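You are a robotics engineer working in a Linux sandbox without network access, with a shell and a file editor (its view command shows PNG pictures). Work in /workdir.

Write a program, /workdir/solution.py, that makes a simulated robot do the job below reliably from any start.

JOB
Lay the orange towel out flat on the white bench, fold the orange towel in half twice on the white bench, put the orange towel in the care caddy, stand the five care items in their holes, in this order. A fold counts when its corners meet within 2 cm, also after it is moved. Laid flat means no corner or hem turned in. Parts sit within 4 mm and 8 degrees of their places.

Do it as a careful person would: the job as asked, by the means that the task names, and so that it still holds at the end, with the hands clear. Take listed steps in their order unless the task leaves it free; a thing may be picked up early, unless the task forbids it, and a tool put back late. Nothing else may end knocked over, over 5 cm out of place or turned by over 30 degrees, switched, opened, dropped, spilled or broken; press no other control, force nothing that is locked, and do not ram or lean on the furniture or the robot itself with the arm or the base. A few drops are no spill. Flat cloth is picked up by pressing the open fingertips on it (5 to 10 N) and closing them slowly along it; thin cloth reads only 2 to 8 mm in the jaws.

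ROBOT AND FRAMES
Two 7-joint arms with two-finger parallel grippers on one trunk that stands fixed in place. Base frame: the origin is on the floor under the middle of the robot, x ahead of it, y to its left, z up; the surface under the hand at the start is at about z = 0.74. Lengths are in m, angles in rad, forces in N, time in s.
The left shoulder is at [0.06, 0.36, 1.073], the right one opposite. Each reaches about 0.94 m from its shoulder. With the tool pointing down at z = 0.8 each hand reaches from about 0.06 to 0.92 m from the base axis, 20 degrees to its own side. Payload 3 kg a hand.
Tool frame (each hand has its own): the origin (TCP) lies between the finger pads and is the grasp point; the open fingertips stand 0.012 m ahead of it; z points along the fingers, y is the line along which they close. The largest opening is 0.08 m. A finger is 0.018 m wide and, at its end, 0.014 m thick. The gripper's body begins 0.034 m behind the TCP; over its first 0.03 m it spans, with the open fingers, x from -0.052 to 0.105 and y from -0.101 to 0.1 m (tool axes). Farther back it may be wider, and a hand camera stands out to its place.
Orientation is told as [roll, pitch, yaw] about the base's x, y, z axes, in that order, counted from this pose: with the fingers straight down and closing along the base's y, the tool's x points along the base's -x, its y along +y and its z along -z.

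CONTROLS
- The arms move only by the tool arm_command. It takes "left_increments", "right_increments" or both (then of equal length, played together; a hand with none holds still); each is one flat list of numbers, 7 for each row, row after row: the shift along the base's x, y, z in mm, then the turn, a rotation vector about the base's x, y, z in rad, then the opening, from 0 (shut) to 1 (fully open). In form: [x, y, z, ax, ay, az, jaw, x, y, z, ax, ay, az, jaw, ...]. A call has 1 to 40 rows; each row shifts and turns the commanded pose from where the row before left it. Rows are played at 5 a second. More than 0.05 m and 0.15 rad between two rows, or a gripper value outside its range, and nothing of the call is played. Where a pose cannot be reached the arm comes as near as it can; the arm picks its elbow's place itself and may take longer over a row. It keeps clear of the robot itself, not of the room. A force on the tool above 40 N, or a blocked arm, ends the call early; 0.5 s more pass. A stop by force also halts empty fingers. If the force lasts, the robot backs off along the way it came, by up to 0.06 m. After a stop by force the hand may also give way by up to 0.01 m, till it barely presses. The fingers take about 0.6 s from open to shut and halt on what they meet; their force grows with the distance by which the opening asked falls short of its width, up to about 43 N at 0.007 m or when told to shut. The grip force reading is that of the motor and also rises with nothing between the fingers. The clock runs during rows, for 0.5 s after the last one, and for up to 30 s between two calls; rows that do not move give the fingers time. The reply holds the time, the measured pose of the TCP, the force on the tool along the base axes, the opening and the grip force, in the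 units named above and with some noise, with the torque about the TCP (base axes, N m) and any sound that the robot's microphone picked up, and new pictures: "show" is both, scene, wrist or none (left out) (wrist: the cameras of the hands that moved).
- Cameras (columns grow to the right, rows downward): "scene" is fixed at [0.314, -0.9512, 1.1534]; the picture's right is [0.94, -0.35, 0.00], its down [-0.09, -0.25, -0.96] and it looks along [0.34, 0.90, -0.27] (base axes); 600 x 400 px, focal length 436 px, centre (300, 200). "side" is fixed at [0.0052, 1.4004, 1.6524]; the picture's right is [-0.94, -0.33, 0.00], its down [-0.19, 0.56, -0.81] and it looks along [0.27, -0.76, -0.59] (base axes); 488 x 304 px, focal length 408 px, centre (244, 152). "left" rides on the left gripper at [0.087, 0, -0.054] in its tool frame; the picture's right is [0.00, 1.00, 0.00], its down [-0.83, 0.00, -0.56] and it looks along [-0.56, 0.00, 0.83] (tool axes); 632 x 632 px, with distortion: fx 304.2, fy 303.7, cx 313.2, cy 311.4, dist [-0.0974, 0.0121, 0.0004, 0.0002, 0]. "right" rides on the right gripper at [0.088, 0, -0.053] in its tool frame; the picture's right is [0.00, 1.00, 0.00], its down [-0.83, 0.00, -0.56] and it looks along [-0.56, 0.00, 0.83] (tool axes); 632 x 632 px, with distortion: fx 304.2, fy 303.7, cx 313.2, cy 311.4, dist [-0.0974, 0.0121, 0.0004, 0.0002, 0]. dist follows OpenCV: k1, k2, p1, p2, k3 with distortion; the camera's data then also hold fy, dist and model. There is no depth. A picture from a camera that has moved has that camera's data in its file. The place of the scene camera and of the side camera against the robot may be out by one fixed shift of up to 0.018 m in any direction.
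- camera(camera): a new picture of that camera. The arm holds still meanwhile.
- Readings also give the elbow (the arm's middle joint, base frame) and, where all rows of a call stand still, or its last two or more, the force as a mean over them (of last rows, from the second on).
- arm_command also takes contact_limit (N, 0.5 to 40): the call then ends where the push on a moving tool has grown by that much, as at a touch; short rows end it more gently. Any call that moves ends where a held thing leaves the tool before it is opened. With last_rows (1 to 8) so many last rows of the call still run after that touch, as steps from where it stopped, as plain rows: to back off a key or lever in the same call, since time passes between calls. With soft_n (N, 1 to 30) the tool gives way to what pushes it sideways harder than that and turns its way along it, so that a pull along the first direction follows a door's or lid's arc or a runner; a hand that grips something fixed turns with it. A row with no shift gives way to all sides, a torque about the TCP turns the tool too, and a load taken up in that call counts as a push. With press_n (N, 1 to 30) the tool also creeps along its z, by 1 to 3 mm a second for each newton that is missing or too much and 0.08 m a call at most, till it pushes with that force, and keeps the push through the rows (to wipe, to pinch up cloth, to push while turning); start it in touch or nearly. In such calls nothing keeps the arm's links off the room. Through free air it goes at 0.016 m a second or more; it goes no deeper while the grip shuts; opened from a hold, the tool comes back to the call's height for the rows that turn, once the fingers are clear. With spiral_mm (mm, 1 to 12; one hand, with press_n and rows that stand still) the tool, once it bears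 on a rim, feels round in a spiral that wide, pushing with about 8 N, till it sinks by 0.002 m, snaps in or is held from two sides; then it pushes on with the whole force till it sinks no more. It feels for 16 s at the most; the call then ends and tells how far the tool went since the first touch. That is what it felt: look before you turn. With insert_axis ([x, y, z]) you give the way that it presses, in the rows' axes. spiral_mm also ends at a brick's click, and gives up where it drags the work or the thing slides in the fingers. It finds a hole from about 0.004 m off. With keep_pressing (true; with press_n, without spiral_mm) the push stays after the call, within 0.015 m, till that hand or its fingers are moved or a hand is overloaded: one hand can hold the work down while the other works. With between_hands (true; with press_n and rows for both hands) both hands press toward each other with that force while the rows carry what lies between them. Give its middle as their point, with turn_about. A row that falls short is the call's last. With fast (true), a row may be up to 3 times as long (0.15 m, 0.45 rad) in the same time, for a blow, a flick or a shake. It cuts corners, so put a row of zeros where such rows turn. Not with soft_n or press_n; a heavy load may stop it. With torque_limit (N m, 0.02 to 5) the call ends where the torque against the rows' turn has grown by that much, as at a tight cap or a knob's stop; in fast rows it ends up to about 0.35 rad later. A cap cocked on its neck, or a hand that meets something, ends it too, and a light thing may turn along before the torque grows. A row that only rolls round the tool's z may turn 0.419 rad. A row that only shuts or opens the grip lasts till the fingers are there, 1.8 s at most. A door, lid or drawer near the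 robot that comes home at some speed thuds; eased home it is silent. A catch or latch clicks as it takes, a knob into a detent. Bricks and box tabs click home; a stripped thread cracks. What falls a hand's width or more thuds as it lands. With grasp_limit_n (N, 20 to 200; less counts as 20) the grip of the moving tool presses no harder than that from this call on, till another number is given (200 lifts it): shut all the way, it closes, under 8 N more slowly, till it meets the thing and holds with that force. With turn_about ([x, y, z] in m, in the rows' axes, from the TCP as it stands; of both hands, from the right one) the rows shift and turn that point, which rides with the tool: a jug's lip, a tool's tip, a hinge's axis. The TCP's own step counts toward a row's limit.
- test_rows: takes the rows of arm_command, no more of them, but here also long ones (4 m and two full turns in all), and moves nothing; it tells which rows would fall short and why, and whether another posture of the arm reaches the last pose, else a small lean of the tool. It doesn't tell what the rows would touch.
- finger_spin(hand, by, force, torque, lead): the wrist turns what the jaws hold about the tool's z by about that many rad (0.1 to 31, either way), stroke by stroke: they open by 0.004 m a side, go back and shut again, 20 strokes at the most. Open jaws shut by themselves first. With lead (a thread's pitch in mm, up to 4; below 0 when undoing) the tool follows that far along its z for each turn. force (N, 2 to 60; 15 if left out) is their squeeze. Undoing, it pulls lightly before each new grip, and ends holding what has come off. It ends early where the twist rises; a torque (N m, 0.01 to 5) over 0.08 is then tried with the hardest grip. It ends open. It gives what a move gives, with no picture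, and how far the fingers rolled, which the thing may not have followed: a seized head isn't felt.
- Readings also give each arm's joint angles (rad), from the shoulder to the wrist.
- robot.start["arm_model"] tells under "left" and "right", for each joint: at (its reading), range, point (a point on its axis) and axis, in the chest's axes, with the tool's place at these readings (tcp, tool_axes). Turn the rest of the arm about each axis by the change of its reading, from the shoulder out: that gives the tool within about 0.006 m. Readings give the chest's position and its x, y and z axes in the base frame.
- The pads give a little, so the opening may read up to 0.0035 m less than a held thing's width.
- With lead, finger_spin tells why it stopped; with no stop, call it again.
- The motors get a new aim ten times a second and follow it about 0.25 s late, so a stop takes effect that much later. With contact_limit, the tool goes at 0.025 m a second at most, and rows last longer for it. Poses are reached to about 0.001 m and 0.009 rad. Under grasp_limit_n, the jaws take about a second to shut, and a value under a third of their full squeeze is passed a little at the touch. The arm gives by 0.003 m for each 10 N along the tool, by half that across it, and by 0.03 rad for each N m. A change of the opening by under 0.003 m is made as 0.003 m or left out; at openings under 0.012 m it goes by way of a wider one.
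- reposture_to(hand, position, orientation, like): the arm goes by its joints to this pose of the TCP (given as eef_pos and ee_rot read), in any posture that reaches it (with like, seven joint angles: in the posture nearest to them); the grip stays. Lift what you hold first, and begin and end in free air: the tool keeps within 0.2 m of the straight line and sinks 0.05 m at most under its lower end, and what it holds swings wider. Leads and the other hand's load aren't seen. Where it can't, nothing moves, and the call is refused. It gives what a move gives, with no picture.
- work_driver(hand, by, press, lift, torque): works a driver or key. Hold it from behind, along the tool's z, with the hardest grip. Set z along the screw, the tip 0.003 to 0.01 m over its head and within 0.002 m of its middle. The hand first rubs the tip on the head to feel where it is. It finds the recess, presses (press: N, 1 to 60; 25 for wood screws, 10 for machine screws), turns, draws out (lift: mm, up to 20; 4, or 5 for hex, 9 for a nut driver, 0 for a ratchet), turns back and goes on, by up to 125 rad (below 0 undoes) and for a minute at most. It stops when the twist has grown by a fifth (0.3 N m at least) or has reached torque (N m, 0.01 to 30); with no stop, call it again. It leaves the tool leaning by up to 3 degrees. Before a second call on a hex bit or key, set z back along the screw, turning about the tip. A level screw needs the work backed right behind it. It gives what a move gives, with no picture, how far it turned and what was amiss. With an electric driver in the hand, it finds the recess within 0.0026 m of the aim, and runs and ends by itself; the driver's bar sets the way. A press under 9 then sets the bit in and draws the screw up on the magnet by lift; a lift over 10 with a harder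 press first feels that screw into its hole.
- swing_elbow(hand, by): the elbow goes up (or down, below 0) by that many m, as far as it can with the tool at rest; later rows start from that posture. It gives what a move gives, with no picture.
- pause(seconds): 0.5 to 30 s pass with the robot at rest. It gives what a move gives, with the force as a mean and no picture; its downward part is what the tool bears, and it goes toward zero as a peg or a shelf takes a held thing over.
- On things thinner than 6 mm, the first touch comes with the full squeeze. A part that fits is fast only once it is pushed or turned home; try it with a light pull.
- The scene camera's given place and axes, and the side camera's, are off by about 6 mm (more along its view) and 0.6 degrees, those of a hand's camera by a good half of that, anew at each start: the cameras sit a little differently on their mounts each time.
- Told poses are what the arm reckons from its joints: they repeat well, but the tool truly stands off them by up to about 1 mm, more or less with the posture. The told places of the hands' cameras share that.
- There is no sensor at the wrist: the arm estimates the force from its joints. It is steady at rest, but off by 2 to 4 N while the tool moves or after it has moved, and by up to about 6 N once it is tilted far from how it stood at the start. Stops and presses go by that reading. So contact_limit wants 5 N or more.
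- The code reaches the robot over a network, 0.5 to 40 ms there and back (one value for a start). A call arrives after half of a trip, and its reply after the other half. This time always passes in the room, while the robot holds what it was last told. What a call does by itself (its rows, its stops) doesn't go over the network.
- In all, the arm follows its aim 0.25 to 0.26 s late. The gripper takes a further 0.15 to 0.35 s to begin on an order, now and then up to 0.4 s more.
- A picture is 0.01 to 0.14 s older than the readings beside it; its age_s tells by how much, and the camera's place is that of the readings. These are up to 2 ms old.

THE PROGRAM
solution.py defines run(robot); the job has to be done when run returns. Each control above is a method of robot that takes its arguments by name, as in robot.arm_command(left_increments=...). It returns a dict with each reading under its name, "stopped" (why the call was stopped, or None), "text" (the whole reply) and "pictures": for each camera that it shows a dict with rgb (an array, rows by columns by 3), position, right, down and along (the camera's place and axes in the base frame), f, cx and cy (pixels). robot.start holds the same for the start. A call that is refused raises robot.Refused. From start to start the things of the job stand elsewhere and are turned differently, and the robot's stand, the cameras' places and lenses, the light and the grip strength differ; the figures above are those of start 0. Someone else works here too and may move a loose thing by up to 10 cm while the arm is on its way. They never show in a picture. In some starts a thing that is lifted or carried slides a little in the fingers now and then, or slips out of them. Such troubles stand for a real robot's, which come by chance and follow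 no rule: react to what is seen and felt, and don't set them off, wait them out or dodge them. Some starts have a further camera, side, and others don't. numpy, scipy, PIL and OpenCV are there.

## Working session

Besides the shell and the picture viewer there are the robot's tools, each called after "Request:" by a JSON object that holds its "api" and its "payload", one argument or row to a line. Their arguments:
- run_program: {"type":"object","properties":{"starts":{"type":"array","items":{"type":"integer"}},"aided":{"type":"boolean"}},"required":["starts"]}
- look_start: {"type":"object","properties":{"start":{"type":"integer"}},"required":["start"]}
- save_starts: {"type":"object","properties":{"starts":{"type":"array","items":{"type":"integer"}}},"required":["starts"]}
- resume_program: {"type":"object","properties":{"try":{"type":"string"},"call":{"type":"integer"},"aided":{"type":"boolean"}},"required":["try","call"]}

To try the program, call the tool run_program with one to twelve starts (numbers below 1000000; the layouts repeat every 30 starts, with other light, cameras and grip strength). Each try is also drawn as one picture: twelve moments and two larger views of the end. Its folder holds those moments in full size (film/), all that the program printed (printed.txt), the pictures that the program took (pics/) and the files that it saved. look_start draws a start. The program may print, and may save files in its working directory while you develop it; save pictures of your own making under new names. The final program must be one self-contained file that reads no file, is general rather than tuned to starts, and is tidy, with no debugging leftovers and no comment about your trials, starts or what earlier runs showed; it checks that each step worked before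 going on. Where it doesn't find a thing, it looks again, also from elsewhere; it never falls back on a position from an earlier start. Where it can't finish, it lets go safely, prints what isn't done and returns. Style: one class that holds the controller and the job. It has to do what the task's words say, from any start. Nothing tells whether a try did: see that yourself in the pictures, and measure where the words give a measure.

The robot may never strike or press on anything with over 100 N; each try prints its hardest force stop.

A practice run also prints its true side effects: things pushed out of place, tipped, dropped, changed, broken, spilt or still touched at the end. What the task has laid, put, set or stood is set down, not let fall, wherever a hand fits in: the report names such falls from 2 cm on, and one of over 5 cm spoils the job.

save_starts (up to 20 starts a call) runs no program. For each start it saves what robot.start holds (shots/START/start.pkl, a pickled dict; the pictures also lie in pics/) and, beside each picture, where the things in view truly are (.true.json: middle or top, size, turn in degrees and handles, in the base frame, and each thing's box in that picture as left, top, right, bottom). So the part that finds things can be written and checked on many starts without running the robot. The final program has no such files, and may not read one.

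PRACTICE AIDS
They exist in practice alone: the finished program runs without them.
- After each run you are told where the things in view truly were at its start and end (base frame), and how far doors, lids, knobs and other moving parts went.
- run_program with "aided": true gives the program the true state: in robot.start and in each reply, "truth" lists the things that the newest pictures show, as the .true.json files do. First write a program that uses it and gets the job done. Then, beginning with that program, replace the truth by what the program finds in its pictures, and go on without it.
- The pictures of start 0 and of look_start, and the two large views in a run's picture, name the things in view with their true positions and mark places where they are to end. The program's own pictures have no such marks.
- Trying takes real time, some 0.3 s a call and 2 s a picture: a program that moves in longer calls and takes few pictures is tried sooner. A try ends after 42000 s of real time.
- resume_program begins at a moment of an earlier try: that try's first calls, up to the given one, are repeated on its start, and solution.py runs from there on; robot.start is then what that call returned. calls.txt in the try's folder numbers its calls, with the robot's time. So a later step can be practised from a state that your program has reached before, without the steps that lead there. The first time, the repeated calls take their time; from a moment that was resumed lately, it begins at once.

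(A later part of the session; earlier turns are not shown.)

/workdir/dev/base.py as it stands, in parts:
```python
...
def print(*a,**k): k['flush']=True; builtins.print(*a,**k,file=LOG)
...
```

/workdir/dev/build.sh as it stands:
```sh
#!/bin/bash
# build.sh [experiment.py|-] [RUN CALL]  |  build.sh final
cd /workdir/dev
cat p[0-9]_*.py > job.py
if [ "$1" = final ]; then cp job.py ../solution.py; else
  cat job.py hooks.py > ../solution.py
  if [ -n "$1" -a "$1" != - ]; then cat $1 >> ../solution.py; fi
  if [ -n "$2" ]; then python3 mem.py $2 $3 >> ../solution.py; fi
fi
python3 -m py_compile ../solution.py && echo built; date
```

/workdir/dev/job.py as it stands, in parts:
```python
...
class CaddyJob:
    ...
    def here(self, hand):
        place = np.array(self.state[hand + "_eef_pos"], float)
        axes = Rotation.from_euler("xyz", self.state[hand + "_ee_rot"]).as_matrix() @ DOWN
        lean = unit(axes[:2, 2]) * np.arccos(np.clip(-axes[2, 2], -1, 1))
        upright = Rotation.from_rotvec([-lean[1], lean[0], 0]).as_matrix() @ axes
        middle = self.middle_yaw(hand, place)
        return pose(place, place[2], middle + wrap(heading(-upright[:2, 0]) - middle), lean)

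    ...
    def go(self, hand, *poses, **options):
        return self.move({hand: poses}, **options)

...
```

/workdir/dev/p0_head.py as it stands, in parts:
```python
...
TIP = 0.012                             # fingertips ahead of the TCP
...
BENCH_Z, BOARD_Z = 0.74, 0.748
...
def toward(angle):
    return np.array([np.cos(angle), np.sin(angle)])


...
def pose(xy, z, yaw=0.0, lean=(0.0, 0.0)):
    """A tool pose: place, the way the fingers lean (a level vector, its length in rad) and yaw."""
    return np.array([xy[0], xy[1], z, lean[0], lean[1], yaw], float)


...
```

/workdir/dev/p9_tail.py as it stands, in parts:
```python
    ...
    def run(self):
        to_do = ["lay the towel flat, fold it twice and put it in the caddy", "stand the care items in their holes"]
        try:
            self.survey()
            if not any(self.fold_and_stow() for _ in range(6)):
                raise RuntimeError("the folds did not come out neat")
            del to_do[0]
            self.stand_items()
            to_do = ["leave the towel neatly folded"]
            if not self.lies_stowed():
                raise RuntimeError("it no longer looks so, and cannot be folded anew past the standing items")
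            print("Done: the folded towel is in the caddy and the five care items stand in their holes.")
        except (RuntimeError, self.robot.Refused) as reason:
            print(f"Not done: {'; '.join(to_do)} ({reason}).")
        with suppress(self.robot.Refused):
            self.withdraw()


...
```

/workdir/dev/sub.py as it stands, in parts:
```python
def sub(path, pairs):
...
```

Request:
{"api": "run_program", "payload": {
  "starts": [600,601,602,603,604,605,606,607,608,609,610,611]
}}

```text
start 600: the program ran to its end; ended at 1065 s after 529 calls; force stops 0; side effects: none; picture: runs/079_start600/film.png
truly, at the start (base frame, m): orange towel middle [0.44, -0.198, 0.761], its own corners [[0.451, -0.31, 0.747], [0.416, -0.243, 0.741], [0.533, -0.151, 0.754], [0.415, -0.204, 0.741]], 19% lying open; white bench top [0.64, 0.179, 0.74], turned 90.0 degrees; care caddy top [0.415, 0.154, 0.744], turned 90.0 degrees; green solution bottle middle [0.492, 0.349, 0.794], turned -90.0 degrees; mini whitener bottle middle [0.306, 0.349, 0.788], turned -90.0 degrees; round dauber brush middle [0.552, 0.349, 0.79], turned -90.0 degrees; suede eraser middle [0.428, 0.349, 0.779], turned -90.0 degrees; cedar block middle [0.366, 0.349, 0.775], turned -90.0 degrees; stock board middle [0.43, 0.349, 0.744], turned -90.0 degrees; care caddy middle [0.445, 0.154, 0.758], turned -90.0 degrees; folded grey shorts middle [0.436, 0.579, 0.764], turned -89.0 degrees; folded black shorts middle [0.428, 0.576, 0.748], turned -91.0 degrees; blue work shorts middle [0.862, 0.533, 0.768], its own corners (two of the hem, then the upper outer ends) [[0.907, 0.486, 0.741], [0.894, 0.594, 0.741], [0.912, 0.584, 0.764], [0.949, 0.532, 0.743]],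 the middle of its top edge [0.868, 0.623, 0.776], 24% lying open
truly, at the end (base frame, m): orange towel middle [0.429, 0.156, 0.748], its own corners [[0.516, 0.231, 0.745], [0.52, 0.229, 0.749], [0.525, 0.225, 0.749], [0.518, 0.224, 0.761]], 26% lying open; white bench top [0.64, 0.179, 0.74], turned 90.0 degrees; care caddy top [0.415, 0.154, 0.744], turned 90.0 degrees; green solution bottle middle [0.57, 0.243, 0.79], turned -135.0 degrees; mini whitener bottle middle [0.57, 0.193, 0.784], turned -134.0 degrees; round dauber brush middle [0.57, 0.153, 0.787], turned -137.0 degrees; suede eraser middle [0.569, 0.114, 0.775], turned -90.0 degrees; cedar block middle [0.57, 0.066, 0.771], turned -180.0 degrees; folded grey shorts middle [0.436, 0.579, 0.764], turned -89.0 degrees; folded black shorts middle [0.428, 0.576, 0.748], turned -91.0 degrees
Done: the folded towel is in the caddy and the five care items stand in their holes.

start 601: the program ran to its end; ended at 855 s after 456 calls; force stops 0; side effects: none; picture: runs/079_start601/film.png
truly, at the start (base frame, m): orange towel middle [0.44, -0.277, 0.762], its own corners [[0.516, -0.359, 0.751], [0.44, -0.328, 0.741], [0.47, -0.169, 0.741], [0.424, -0.34, 0.745]], 16% lying open; white bench top [0.64, 0.079, 0.74], turned 90.0 degrees; care caddy top [0.415, 0.054, 0.744], turned 90.0 degrees; green solution bottle middle [0.492, 0.249, 0.794], turned -90.0 degrees; mini whitener bottle middle [0.306, 0.249, 0.788], turned -90.0 degrees; round dauber brush middle [0.552, 0.249, 0.79], turned -90.0 degrees; suede eraser middle [0.428, 0.249, 0.779], turned -90.0 degrees; cedar block middle [0.366, 0.249, 0.775], turned -90.0 degrees; care caddy middle [0.445, 0.054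, 0.758], turned -90.0 degrees; stock board middle [0.43, 0.249, 0.744], turned -90.0 degrees; blue work shorts middle [0.862, 0.433, 0.768], its own corners (two of the hem, then the upper outer ends) [[0.907, 0.386, 0.741], [0.894, 0.494, 0.741], [0.912, 0.484, 0.764], [0.949, 0.432, 0.743]], the middle of its top edge [0.869, 0.523, 0.776], 24% lying open; folded grey shorts middle [0.436, 0.479, 0.764], turned -89.0 degrees
truly, at the end (base frame, m): orange towel middle [0.421, 0.057, 0.748], its own corners [[0.508, 0.13, 0.745], [0.512, 0.13, 0.746], [0.52, 0.125, 0.753], [0.519, 0.119, 0.753]], 27% lying open; white bench top [0.64, 0.079, 0.74], turned 90.0 degrees; care caddy top [0.415, 0.054, 0.744], turned 90.0 degrees; green solution bottle middle [0.571, 0.142, 0.79], turned -136.0 degrees; mini whitener bottle middle [0.57, 0.092, 0.784], turned -113.0 degrees; round dauber brush middle [0.57, 0.053, 0.787], turned -113.0 degrees; suede eraser middle [0.569, 0.014, 0.775], turned -91.0 degrees; cedar block middle [0.571, -0.035, 0.771], turned 179.0 degrees; folded grey shorts middle [0.436, 0.479, 0.764], turned -89.0 degrees; folded black shorts middle [0.428, 0.476, 0.748], turned -91.0 degrees
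Done: the folded towel is in the caddy and the five care items stand in their holes.

start 602: the program ran to its end; ended at 736 s after 383 calls; force stops 0; side effects: none; picture: runs/079_start602/film.png
truly, at the start (base frame, m): orange towel middle [0.547, -0.396, 0.761], its own corners [[0.556, -0.505, 0.747], [0.524, -0.436, 0.741], [0.602, -0.331, 0.771], [0.499, -0.419, 0.741]], 24% lying open; white bench top [0.69, -0.021, 0.74], turned 90.0 degrees; care caddy top [0.465, -0.046, 0.744], turned 90.0 degrees; green solution bottle middle [0.542, 0.149, 0.794], turned -90.0 degrees; mini whitener bottle middle [0.356, 0.149, 0.788], turned -90.0 degrees; round dauber brush middle [0.602, 0.149, 0.79], turned -90.0 degrees; suede eraser middle [0.491, 0.152, 0.779], turned -153.0 degrees; cedar block middle [0.416, 0.149, 0.775], turned -90.0 degrees; stock board middle [0.48, 0.149, 0.744], turned -90.0 degrees; care caddy middle [0.495, -0.046, 0.758], turned -90.0 degrees
truly, at the end (base frame, m): orange towel middle [0.485, -0.048, 0.748], its own corners [[0.574, 0.023, 0.745], [0.58, 0.022, 0.746], [0.581, 0.024, 0.747], [0.58, 0.02, 0.752]], 26% lying open; white bench top [0.69, -0.021, 0.74], turned 90.0 degrees; care caddy top [0.465, -0.046, 0.744], turned 90.0 degrees; green solution bottle middle [0.62, 0.042, 0.79], turned -90.0 degrees; mini whitener bottle middle [0.62, -0.007, 0.784], turned -90.0 degrees; round dauber brush middle [0.62, -0.047, 0.787], turned -115.0 degrees; suede eraser middle [0.621, -0.086, 0.775], turned 90.0 degrees; cedar block middle [0.619, -0.135, 0.771], turned -180.0 degrees; folded grey shorts middle [0.486, 0.379, 0.764], turned -89.0 degrees; folded black shorts middle [0.478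, 0.376, 0.748], turned -91.0 degrees
Done: the folded towel is in the caddy and the five care items stand in their holes.

start 603: the program ran to its end; ended at 1212 s after 588 calls; force stops 0; side effects: none; picture: runs/079_start603/film.png
truly, at the start (base frame, m): orange towel middle [0.416, -0.301, 0.764], its own corners [[0.49, -0.395, 0.753], [0.424, -0.368, 0.742], [0.441, -0.169, 0.741], [0.397, -0.345, 0.741]], 18% lying open; white bench top [0.64, 0.029, 0.74], turned 90.0 degrees; care caddy top [0.415, 0.004, 0.744], turned 90.0 degrees; green solution bottle middle [0.492, 0.199, 0.794], turned -90.0 degrees; mini whitener bottle middle [0.306, 0.199, 0.788], turned -90.0 degrees; round dauber brush middle [0.552, 0.199, 0.79], turned -90.0 degrees; suede eraser middle [0.441, 0.197, 0.779], turned 171.0 degrees; cedar block middle [0.366, 0.199, 0.775], turned -90.0 degrees; stock board middle [0.43, 0.199, 0.744], turned -90.0 degrees; care caddy middle [0.445, 0.004, 0.758], turned -90.0 degrees; blue work shorts middle [0.862, 0.383, 0.768], its own corners (two of the hem, then the upper outer ends) [[0.907, 0.336, 0.741], [0.894, 0.444, 0.741], [0.912, 0.434, 0.764], [0.95, 0.382, 0.743]], the middle of its top edge [0.869, 0.473, 0.776], 24% lying open; folded grey shorts middle [0.436, 0.429, 0.764], turned -89.0 degrees; folded black shorts middle [0.428, 0.426, 0.748], turned -91.0 degrees
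truly, at the end (base frame, m): orange towel middle [0.429, 0.002, 0.748], its own corners [[0.523, 0.066, 0.757], [0.525, 0.066, 0.756], [0.525, 0.071, 0.753], [0.519, 0.072, 0.745]], 26% lying open; white bench top [0.64, 0.029, 0.74], turned 90.0 degrees; care caddy top [0.415, 0.004, 0.744], turned 90.0 degrees; green solution bottle middle [0.571, 0.093, 0.79], turned -135.0 degrees; mini whitener bottle middle [0.57, 0.043, 0.784], turned -113.0 degrees; round dauber brush middle [0.57, 0.004, 0.787], turned -113.0 degrees; suede eraser middle [0.571, -0.037, 0.775], turned 90.0 degrees; cedar block middle [0.571, -0.086, 0.771], turned -90.0 degrees; folded grey shorts middle [0.436, 0.429, 0.764], turned -89.0 degrees; folded black shorts middle [0.428, 0.426, 0.748], turned -91.0 degrees
Done: the folded towel is in the caddy and the five care items stand in their holes.

start 604: the program ran to its end; ended at 1563 s after 767 calls; force stops 2, the hardest at 58 N; side effects: none; picture: runs/079_start604/film.png
truly, at the start (base frame, m): orange towel middle [0.442, -0.175, 0.763], its own corners [[0.517, -0.247, 0.748], [0.443, -0.202, 0.741], [0.473, -0.061, 0.757], [0.424, -0.243, 0.744]], 17% lying open; white bench top [0.64, 0.179, 0.74], turned 90.0 degrees; care caddy top [0.415, 0.154, 0.744], turned 90.0 degrees; green solution bottle middle [0.492, 0.349, 0.794], turned -90.0 degrees; mini whitener bottle middle [0.283, 0.355, 0.788], turned 175.0 degrees; round dauber brush middle [0.552, 0.349, 0.79], turned -90.0 degrees; suede eraser middle [0.428, 0.349, 0.779], turned -90.0 degrees; cedar block middle [0.366, 0.349, 0.775], turned -90.0 degrees; stock board middle [0.43, 0.349, 0.744], turned -90.0 degrees; care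 caddy middle [0.445, 0.154, 0.758], turned -90.0 degrees; folded grey shorts middle [0.436, 0.579, 0.764], turned -89.0 degrees; folded black shorts middle [0.428, 0.576, 0.748], turned -91.0 degrees
truly, at the end (base frame, m): orange towel middle [0.433, 0.154, 0.748], its own corners [[0.514, 0.233, 0.746], [0.519, 0.231, 0.746], [0.525, 0.231, 0.749], [0.522, 0.223, 0.753]], 26% lying open; white bench top [0.64, 0.179, 0.74], turned 90.0 degrees; care caddy top [0.415, 0.154, 0.744], turned 90.0 degrees; green solution bottle middle [0.569, 0.242, 0.79], turned -135.0 degrees; mini whitener bottle middle [0.57, 0.193, 0.784], turned 153.0 degrees; round dauber brush middle [0.57, 0.153, 0.787], turned -135.0 degrees; suede eraser middle [0.571, 0.115, 0.775], turned -89.0 degrees; cedar block middle [0.57, 0.065, 0.771], turned -179.0 degrees; folded grey shorts middle [0.436, 0.579, 0.764], turned -89.0 degrees; folded black shorts middle [0.428, 0.576, 0.748], turned -91.0 degrees
Done: the folded towel is in the caddy and the five care items stand in their holes.

start 605: the program ran to its end; ended at 735 s after 383 calls; force stops 0; side effects: none; picture: runs/079_start605/film.png
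truly, at the start (base frame, m): orange towel middle [0.523, -0.303, 0.763], its own corners [[0.546, -0.403, 0.749], [0.486, -0.352, 0.741], [0.599, -0.171, 0.761], [0.484, -0.339, 0.741]], 24% lying open; white bench top [0.64, 0.079, 0.74], turned 90.0 degrees; care caddy top [0.415, 0.054, 0.744], turned 90.0 degrees; green solution bottle middle [0.492, 0.249, 0.794], turned -90.0 degrees; mini whitener bottle middle [0.285, 0.225, 0.788], turned 162.0 degrees; round dauber brush middle [0.552, 0.249, 0.79], turned -90.0 degrees; suede eraser middle [0.414, 0.258, 0.779], turned -70.0 degrees; cedar block middle [0.366, 0.249, 0.775], turned -90.0 degrees; stock board middle [0.43, 0.249, 0.744], turned -90.0 degrees; care caddy middle [0.445, 0.054, 0.758], turned -90.0 degrees; folded grey shorts middle [0.436, 0.479, 0.764], turned -89.0 degrees; folded black shorts middle [0.428, 0.476, 0.748], turned -91.0 degrees
truly, at the end (base frame, m): orange towel middle [0.425, 0.058, 0.748], its own corners [[0.513, 0.128, 0.745], [0.517, 0.13, 0.746], [0.522, 0.129, 0.749], [0.522, 0.126, 0.752]], 26% lying open; white bench top [0.64, 0.079, 0.74], turned 90.0 degrees; care caddy top [0.415, 0.054, 0.744], turned 90.0 degrees; green solution bottle middle [0.571, 0.143, 0.79], turned -135.0 degrees; mini whitener bottle middle [0.571, 0.092, 0.784], turned 138.0 degrees; round dauber brush middle [0.571, 0.053, 0.787], turned -113.0 degrees; suede eraser middle [0.571, 0.013, 0.775], turned -90.0 degrees; cedar block middle [0.57, -0.036, 0.771], turned 180.0 degrees; folded grey shorts middle [0.436, 0.479, 0.764], turned -89.0 degrees; folded black shorts middle [0.428, 0.476, 0.748], turned -91.0 degrees
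Done: the folded towel is in the caddy and the five care items stand in their holes.

start 606: the program ran to its end; ended at 1488 s after 712 calls; force stops 0; side effects: none; picture: runs/079_start606/film.png
truly, at the start (base frame, m): orange towel middle [0.435, -0.168, 0.762], its own corners [[0.5, -0.262, 0.747], [0.428, -0.226, 0.741], [0.477, -0.081, 0.76], [0.421, -0.173, 0.741]], 20% lying open; white bench top [0.64, 0.179, 0.74], turned 90.0 degrees; care caddy top [0.415, 0.154, 0.744], turned 90.0 degrees; green solution bottle middle [0.492, 0.349, 0.794], turned -90.0 degrees; mini whitener bottle middle [0.255, 0.273, 0.753], turned 139.0 degrees; round dauber brush middle [0.552, 0.349, 0.79], turned -90.0 degrees; suede eraser middle [0.428, 0.349, 0.779], turned -90.0 degrees; cedar block middle [0.366, 0.349, 0.775], turned -90.0 degrees; stock board middle [0.43, 0.349, 0.744], turned -90.0 degrees; care caddy middle [0.445, 0.154, 0.758], turned -90.0 degrees; folded grey shorts middle [0.436, 0.579, 0.764], turned -89.0 degrees; folded black shorts middle [0.428, 0.576, 0.748], turned -91.0 degrees
truly, at the end (base frame, m): orange towel middle [0.424, 0.153, 0.748], its own corners [[0.519, 0.217, 0.753], [0.513, 0.218, 0.75], [0.523, 0.216, 0.758], [0.524, 0.213, 0.756]], 26% lying open; white bench top [0.64, 0.179, 0.74], turned 90.0 degrees; care caddy top [0.415, 0.154, 0.744], turned 90.0 degrees; green solution bottle middle [0.57, 0.241, 0.79], turned -135.0 degrees; mini whitener bottle middle [0.57, 0.192, 0.784], turned 51.0 degrees; round dauber brush middle [0.57, 0.153, 0.786], turned -135.0 degrees; suede eraser middle [0.569, 0.113, 0.775], turned -90.0 degrees; cedar block middle [0.57, 0.064,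 0.771], turned -180.0 degrees; folded grey shorts middle [0.436, 0.579, 0.764], turned -89.0 degrees; folded black shorts middle [0.428, 0.576, 0.748], turned -91.0 degrees
Done: the folded towel is in the caddy and the five care items stand in their holes.

start 607: the program ran to its end; ended at 1089 s after 533 calls; force stops 0; side effects: none; picture: runs/079_start607/film.png
truly, at the start (base frame, m): orange towel middle [0.521, -0.251, 0.764], its own corners [[0.569, -0.359, 0.744], [0.511, -0.312, 0.741], [0.572, -0.198, 0.745], [0.501, -0.292, 0.741]], 19% lying open; white bench top [0.64, 0.079, 0.74], turned 90.0 degrees; care caddy top [0.415, 0.054, 0.744], turned 90.0 degrees; green solution bottle middle [0.492, 0.249, 0.794], turned -90.0 degrees; mini whitener bottle middle [0.306, 0.249, 0.788], turned -90.0 degrees; round dauber brush middle [0.552, 0.249, 0.79], turned -90.0 degrees; suede eraser middle [0.416, 0.247, 0.779], turned 123.0 degrees; cedar block middle [0.366, 0.249, 0.775], turned -90.0 degrees; stock board middle [0.43, 0.249, 0.744], turned -90.0 degrees; care caddy middle [0.445, 0.054, 0.758], turned -90.0 degrees; folded grey shorts middle [0.436, 0.479, 0.764], turned -89.0 degrees; folded black shorts middle [0.428, 0.476, 0.748], turned -91.0 degrees; blue work shorts middle [0.862, 0.433, 0.768], its own corners (two of the hem, then the upper outer ends) [[0.907, 0.386, 0.741], [0.894, 0.494, 0.741], [0.912, 0.484, 0.764], [0.949, 0.432, 0.743]], the middle of its top edge [0.869, 0.523, 0.776], 24% lying open
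truly, at the end (base frame, m): orange towel middle [0.426, 0.05, 0.748], its own corners [[0.521, 0.115, 0.748], [0.519, 0.113, 0.745], [0.525, 0.119, 0.75], [0.525, 0.116, 0.749]], 26% lying open; white bench top [0.64, 0.079, 0.74], turned 90.0 degrees; care caddy top [0.415, 0.054, 0.744], turned 90.0 degrees; green solution bottle middle [0.571, 0.141, 0.79], turned -135.0 degrees; mini whitener bottle middle [0.57, 0.093, 0.784], turned -112.0 degrees; round dauber brush middle [0.57, 0.054, 0.787], turned -113.0 degrees; suede eraser middle [0.571, 0.014, 0.775], turned 90.0 degrees; cedar block middle [0.571, -0.034, 0.771], turned 180.0 degrees; folded grey shorts middle [0.436, 0.479, 0.764], turned -89.0 degrees; folded black shorts middle [0.428, 0.476, 0.748], turned -91.0 degrees
Done: the folded towel is in the caddy and the five care items stand in their holes.

start 608: the program ran to its end; ended at 743 s after 392 calls; force stops 1, the hardest at 52 N; side effects: none; picture: runs/079_start608/film.png
truly, at the start (base frame, m): orange towel middle [0.543, -0.208, 0.761], its own corners [[0.625, -0.291, 0.753], [0.555, -0.27, 0.743], [0.586, -0.169, 0.758], [0.526, -0.261, 0.741]], 21% lying open; white bench top [0.69, 0.129, 0.74], turned 90.0 degrees; care caddy top [0.465, 0.104, 0.744], turned 90.0 degrees; green solution bottle middle [0.542, 0.299, 0.794], turned -90.0 degrees; mini whitener bottle middle [0.356, 0.299, 0.788], turned -90.0 degrees; round dauber brush middle [0.602, 0.299, 0.79], turned -90.0 degrees; suede eraser middle [0.478, 0.299, 0.779], turned -90.0 degrees; cedar block middle [0.416, 0.299, 0.775], turned -90.0 degrees; stock board middle [0.48, 0.299, 0.744], turned -90.0 degrees; care caddy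 middle [0.495, 0.104, 0.758], turned -90.0 degrees; folded grey shorts middle [0.486, 0.529, 0.764], turned -89.0 degrees; folded black shorts middle [0.478, 0.526, 0.748], turned -91.0 degrees
truly, at the end (base frame, m): orange towel middle [0.478, 0.104, 0.748], its own corners [[0.575, 0.174, 0.749], [0.569, 0.172, 0.751], [0.569, 0.176, 0.745], [0.572, 0.179, 0.746]], 25% lying open; white bench top [0.69, 0.129, 0.74], turned 90.0 degrees; care caddy top [0.465, 0.104, 0.744], turned 90.0 degrees; green solution bottle middle [0.621, 0.192, 0.79], turned -135.0 degrees; mini whitener bottle middle [0.62, 0.144, 0.784], turned -135.0 degrees; round dauber brush middle [0.62, 0.104, 0.787], turned -136.0 degrees; suede eraser middle [0.619, 0.064, 0.775], turned -90.0 degrees; cedar block middle [0.621, 0.015, 0.771], turned -180.0 degrees; folded grey shorts middle [0.486, 0.529, 0.764], turned -89.0 degrees; folded black shorts middle [0.478, 0.526, 0.748], turned -91.0 degrees
Done: the folded towel is in the caddy and the five care items stand in their holes.

start 609: the program ran to its end; ended at 764 s after 401 calls; force stops 0; side effects: none; picture: runs/079_start609/film.png
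truly, at the start (base frame, m): orange towel middle [0.484, -0.299, 0.761], its own corners [[0.514, -0.404, 0.753], [0.458, -0.339, 0.741], [0.578, -0.239, 0.741], [0.428, -0.313, 0.741]], 18% lying open; white bench top [0.64, 0.079, 0.74], turned 90.0 degrees; care caddy top [0.415, 0.054, 0.744], turned 90.0 degrees; green solution bottle middle [0.492, 0.249, 0.794], turned -90.0 degrees; mini whitener bottle middle [0.306, 0.249, 0.788], turned -90.0 degrees; round dauber brush middle [0.552, 0.249, 0.79], turned -90.0 degrees; suede eraser middle [0.447, 0.246, 0.779], turned 13.0 degrees; cedar block middle [0.366, 0.249, 0.775], turned -90.0 degrees; stock board middle [0.43, 0.249, 0.744], turned -90.0 degrees; care caddy middle [0.445, 0.054, 0.758], turned -90.0 degrees; folded grey shorts middle [0.436, 0.479, 0.764], turned -89.0 degrees; folded black shorts middle [0.428, 0.476, 0.748], turned -91.0 degrees; blue work shorts middle [0.862, 0.433, 0.768], its own corners (two of the hem, then the upper outer ends) [[0.907, 0.386, 0.741], [0.894, 0.494, 0.741], [0.912, 0.484, 0.764], [0.949, 0.432, 0.743]], the middle of its top edge [0.869, 0.523, 0.776], 24% lying open
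truly, at the end (base frame, m): orange towel middle [0.43, 0.053, 0.748], its own corners [[0.516, 0.127, 0.745], [0.524, 0.122, 0.745], [0.53, 0.121, 0.747], [0.526, 0.118, 0.758]], 26% lying open; white bench top [0.64, 0.079, 0.74], turned 90.0 degrees; care caddy top [0.415, 0.054, 0.744], turned 90.0 degrees; green solution bottle middle [0.57, 0.141, 0.79], turned -134.0 degrees; mini whitener bottle middle [0.571, 0.094, 0.784], turned -112.0 degrees; round dauber brush middle [0.57, 0.054, 0.787], turned -113.0 degrees; suede eraser middle [0.571, 0.014, 0.775], turned -89.0 degrees; cedar block middle [0.571, -0.034, 0.771], turned -90.0 degrees; folded grey shorts middle [0.436, 0.479, 0.764], turned -89.0 degrees; folded black shorts middle [0.428, 0.476, 0.748], turned -91.0 degrees
Done: the folded towel is in the caddy and the five care items stand in their holes.

start 610: the program ran to its end; ended at 1083 s after 543 calls; force stops 0; side effects: none; picture: runs/079_start610/film.png
truly, at the start (base frame, m): orange towel middle [0.576, -0.363, 0.762], its own corners [[0.627, -0.463, 0.745], [0.567, -0.425, 0.741], [0.592, -0.228, 0.755], [0.555, -0.412, 0.761]], 23% lying open; white bench top [0.69, -0.021, 0.74], turned 90.0 degrees; care caddy top [0.465, -0.046, 0.744], turned 90.0 degrees; green solution bottle middle [0.542, 0.149, 0.794], turned -90.0 degrees; mini whitener bottle middle [0.335, 0.105, 0.788], turned 180.0 degrees; round dauber brush middle [0.602, 0.149, 0.79], turned -90.0 degrees; suede eraser middle [0.478, 0.149, 0.779], turned -90.0 degrees; cedar block middle [0.416, 0.149, 0.775], turned -90.0 degrees; stock board middle [0.48, 0.149, 0.744], turned -90.0 degrees; care caddy middle [0.495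, -0.046, 0.758], turned -90.0 degrees; folded grey shorts middle [0.486, 0.379, 0.764], turned -89.0 degrees; folded black shorts middle [0.478, 0.376, 0.748], turned -91.0 degrees; blue work shorts middle [0.912, 0.333, 0.768], its own corners (two of the hem, then the upper outer ends) [[0.957, 0.286, 0.741], [0.944, 0.395, 0.741], [0.962, 0.384, 0.764], [1.0, 0.332, 0.743]], the middle of its top edge [0.919, 0.423, 0.776], 24% lying open
truly, at the end (base frame, m): orange towel middle [0.48, -0.047, 0.748], its own corners [[0.569, 0.028, 0.745], [0.572, 0.026, 0.745], [0.578, 0.022, 0.75], [0.573, 0.019, 0.754]], 27% lying open; white bench top [0.69, -0.021, 0.74], turned 90.0 degrees; care caddy top [0.465, -0.046, 0.744], turned 90.0 degrees; green solution bottle middle [0.619, 0.043, 0.79], turned -90.0 degrees; mini whitener bottle middle [0.62, -0.006, 0.784], turned -180.0 degrees; round dauber brush middle [0.621, -0.046, 0.787], turned -113.0 degrees; suede eraser middle [0.621, -0.086, 0.775], turned -90.0 degrees; cedar block middle [0.621, -0.136, 0.771], turned -180.0 degrees; folded grey shorts middle [0.486, 0.379, 0.764], turned -89.0 degrees; folded black shorts middle [0.478, 0.376, 0.748], turned -91.0 degrees
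Done: the folded towel is in the caddy and the five care items stand in their holes.

start 611: the program ran to its end; ended at 736 s after 376 calls; force stops 0; side effects: none; picture: runs/079_start611/film.png
truly, at the start (base frame, m): orange towel middle [0.483, -0.123, 0.762], its own corners [[0.549, -0.209, 0.751], [0.485, -0.181, 0.741], [0.541, -0.049, 0.741], [0.451, -0.185, 0.741]], 18% lying open; white bench top [0.64, 0.179, 0.74], turned 90.0 degrees; care caddy top [0.415, 0.154, 0.744], turned 90.0 degrees; green solution bottle middle [0.492, 0.349, 0.794], turned -90.0 degrees; mini whitener bottle middle [0.306, 0.349, 0.788], turned -90.0 degrees; round dauber brush middle [0.552, 0.349, 0.79], turned -90.0 degrees; suede eraser middle [0.428, 0.349, 0.779], turned -90.0 degrees; cedar block middle [0.366, 0.349, 0.775], turned -90.0 degrees; care caddy middle [0.445, 0.154, 0.758], turned -90.0 degrees; stock board middle [0.43, 0.349, 0.744], turned -90.0 degrees; folded grey shorts middle [0.436, 0.579, 0.764], turned -89.0 degrees
truly, at the end (base frame, m): orange towel middle [0.429, 0.156, 0.748], its own corners [[0.518, 0.229, 0.745], [0.522, 0.227, 0.747], [0.526, 0.229, 0.749], [0.524, 0.228, 0.754]], 27% lying open; white bench top [0.64, 0.179, 0.74], turned 90.0 degrees; care caddy top [0.415, 0.154, 0.744], turned 90.0 degrees; green solution bottle middle [0.569, 0.243, 0.79], turned -134.0 degrees; mini whitener bottle middle [0.569, 0.194, 0.784], turned -112.0 degrees; round dauber brush middle [0.57, 0.154, 0.787], turned -134.0 degrees; suede eraser middle [0.571, 0.114, 0.775], turned -89.0 degrees; cedar block middle [0.571, 0.064, 0.771], turned -180.0 degrees; folded grey shorts middle [0.436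, 0.579, 0.764], turned -89.0 degrees; folded black shorts middle [0.428, 0.576, 0.748], turned -91.0 degrees
Done: the folded towel is in the caddy and the five care items stand in their holes.
```

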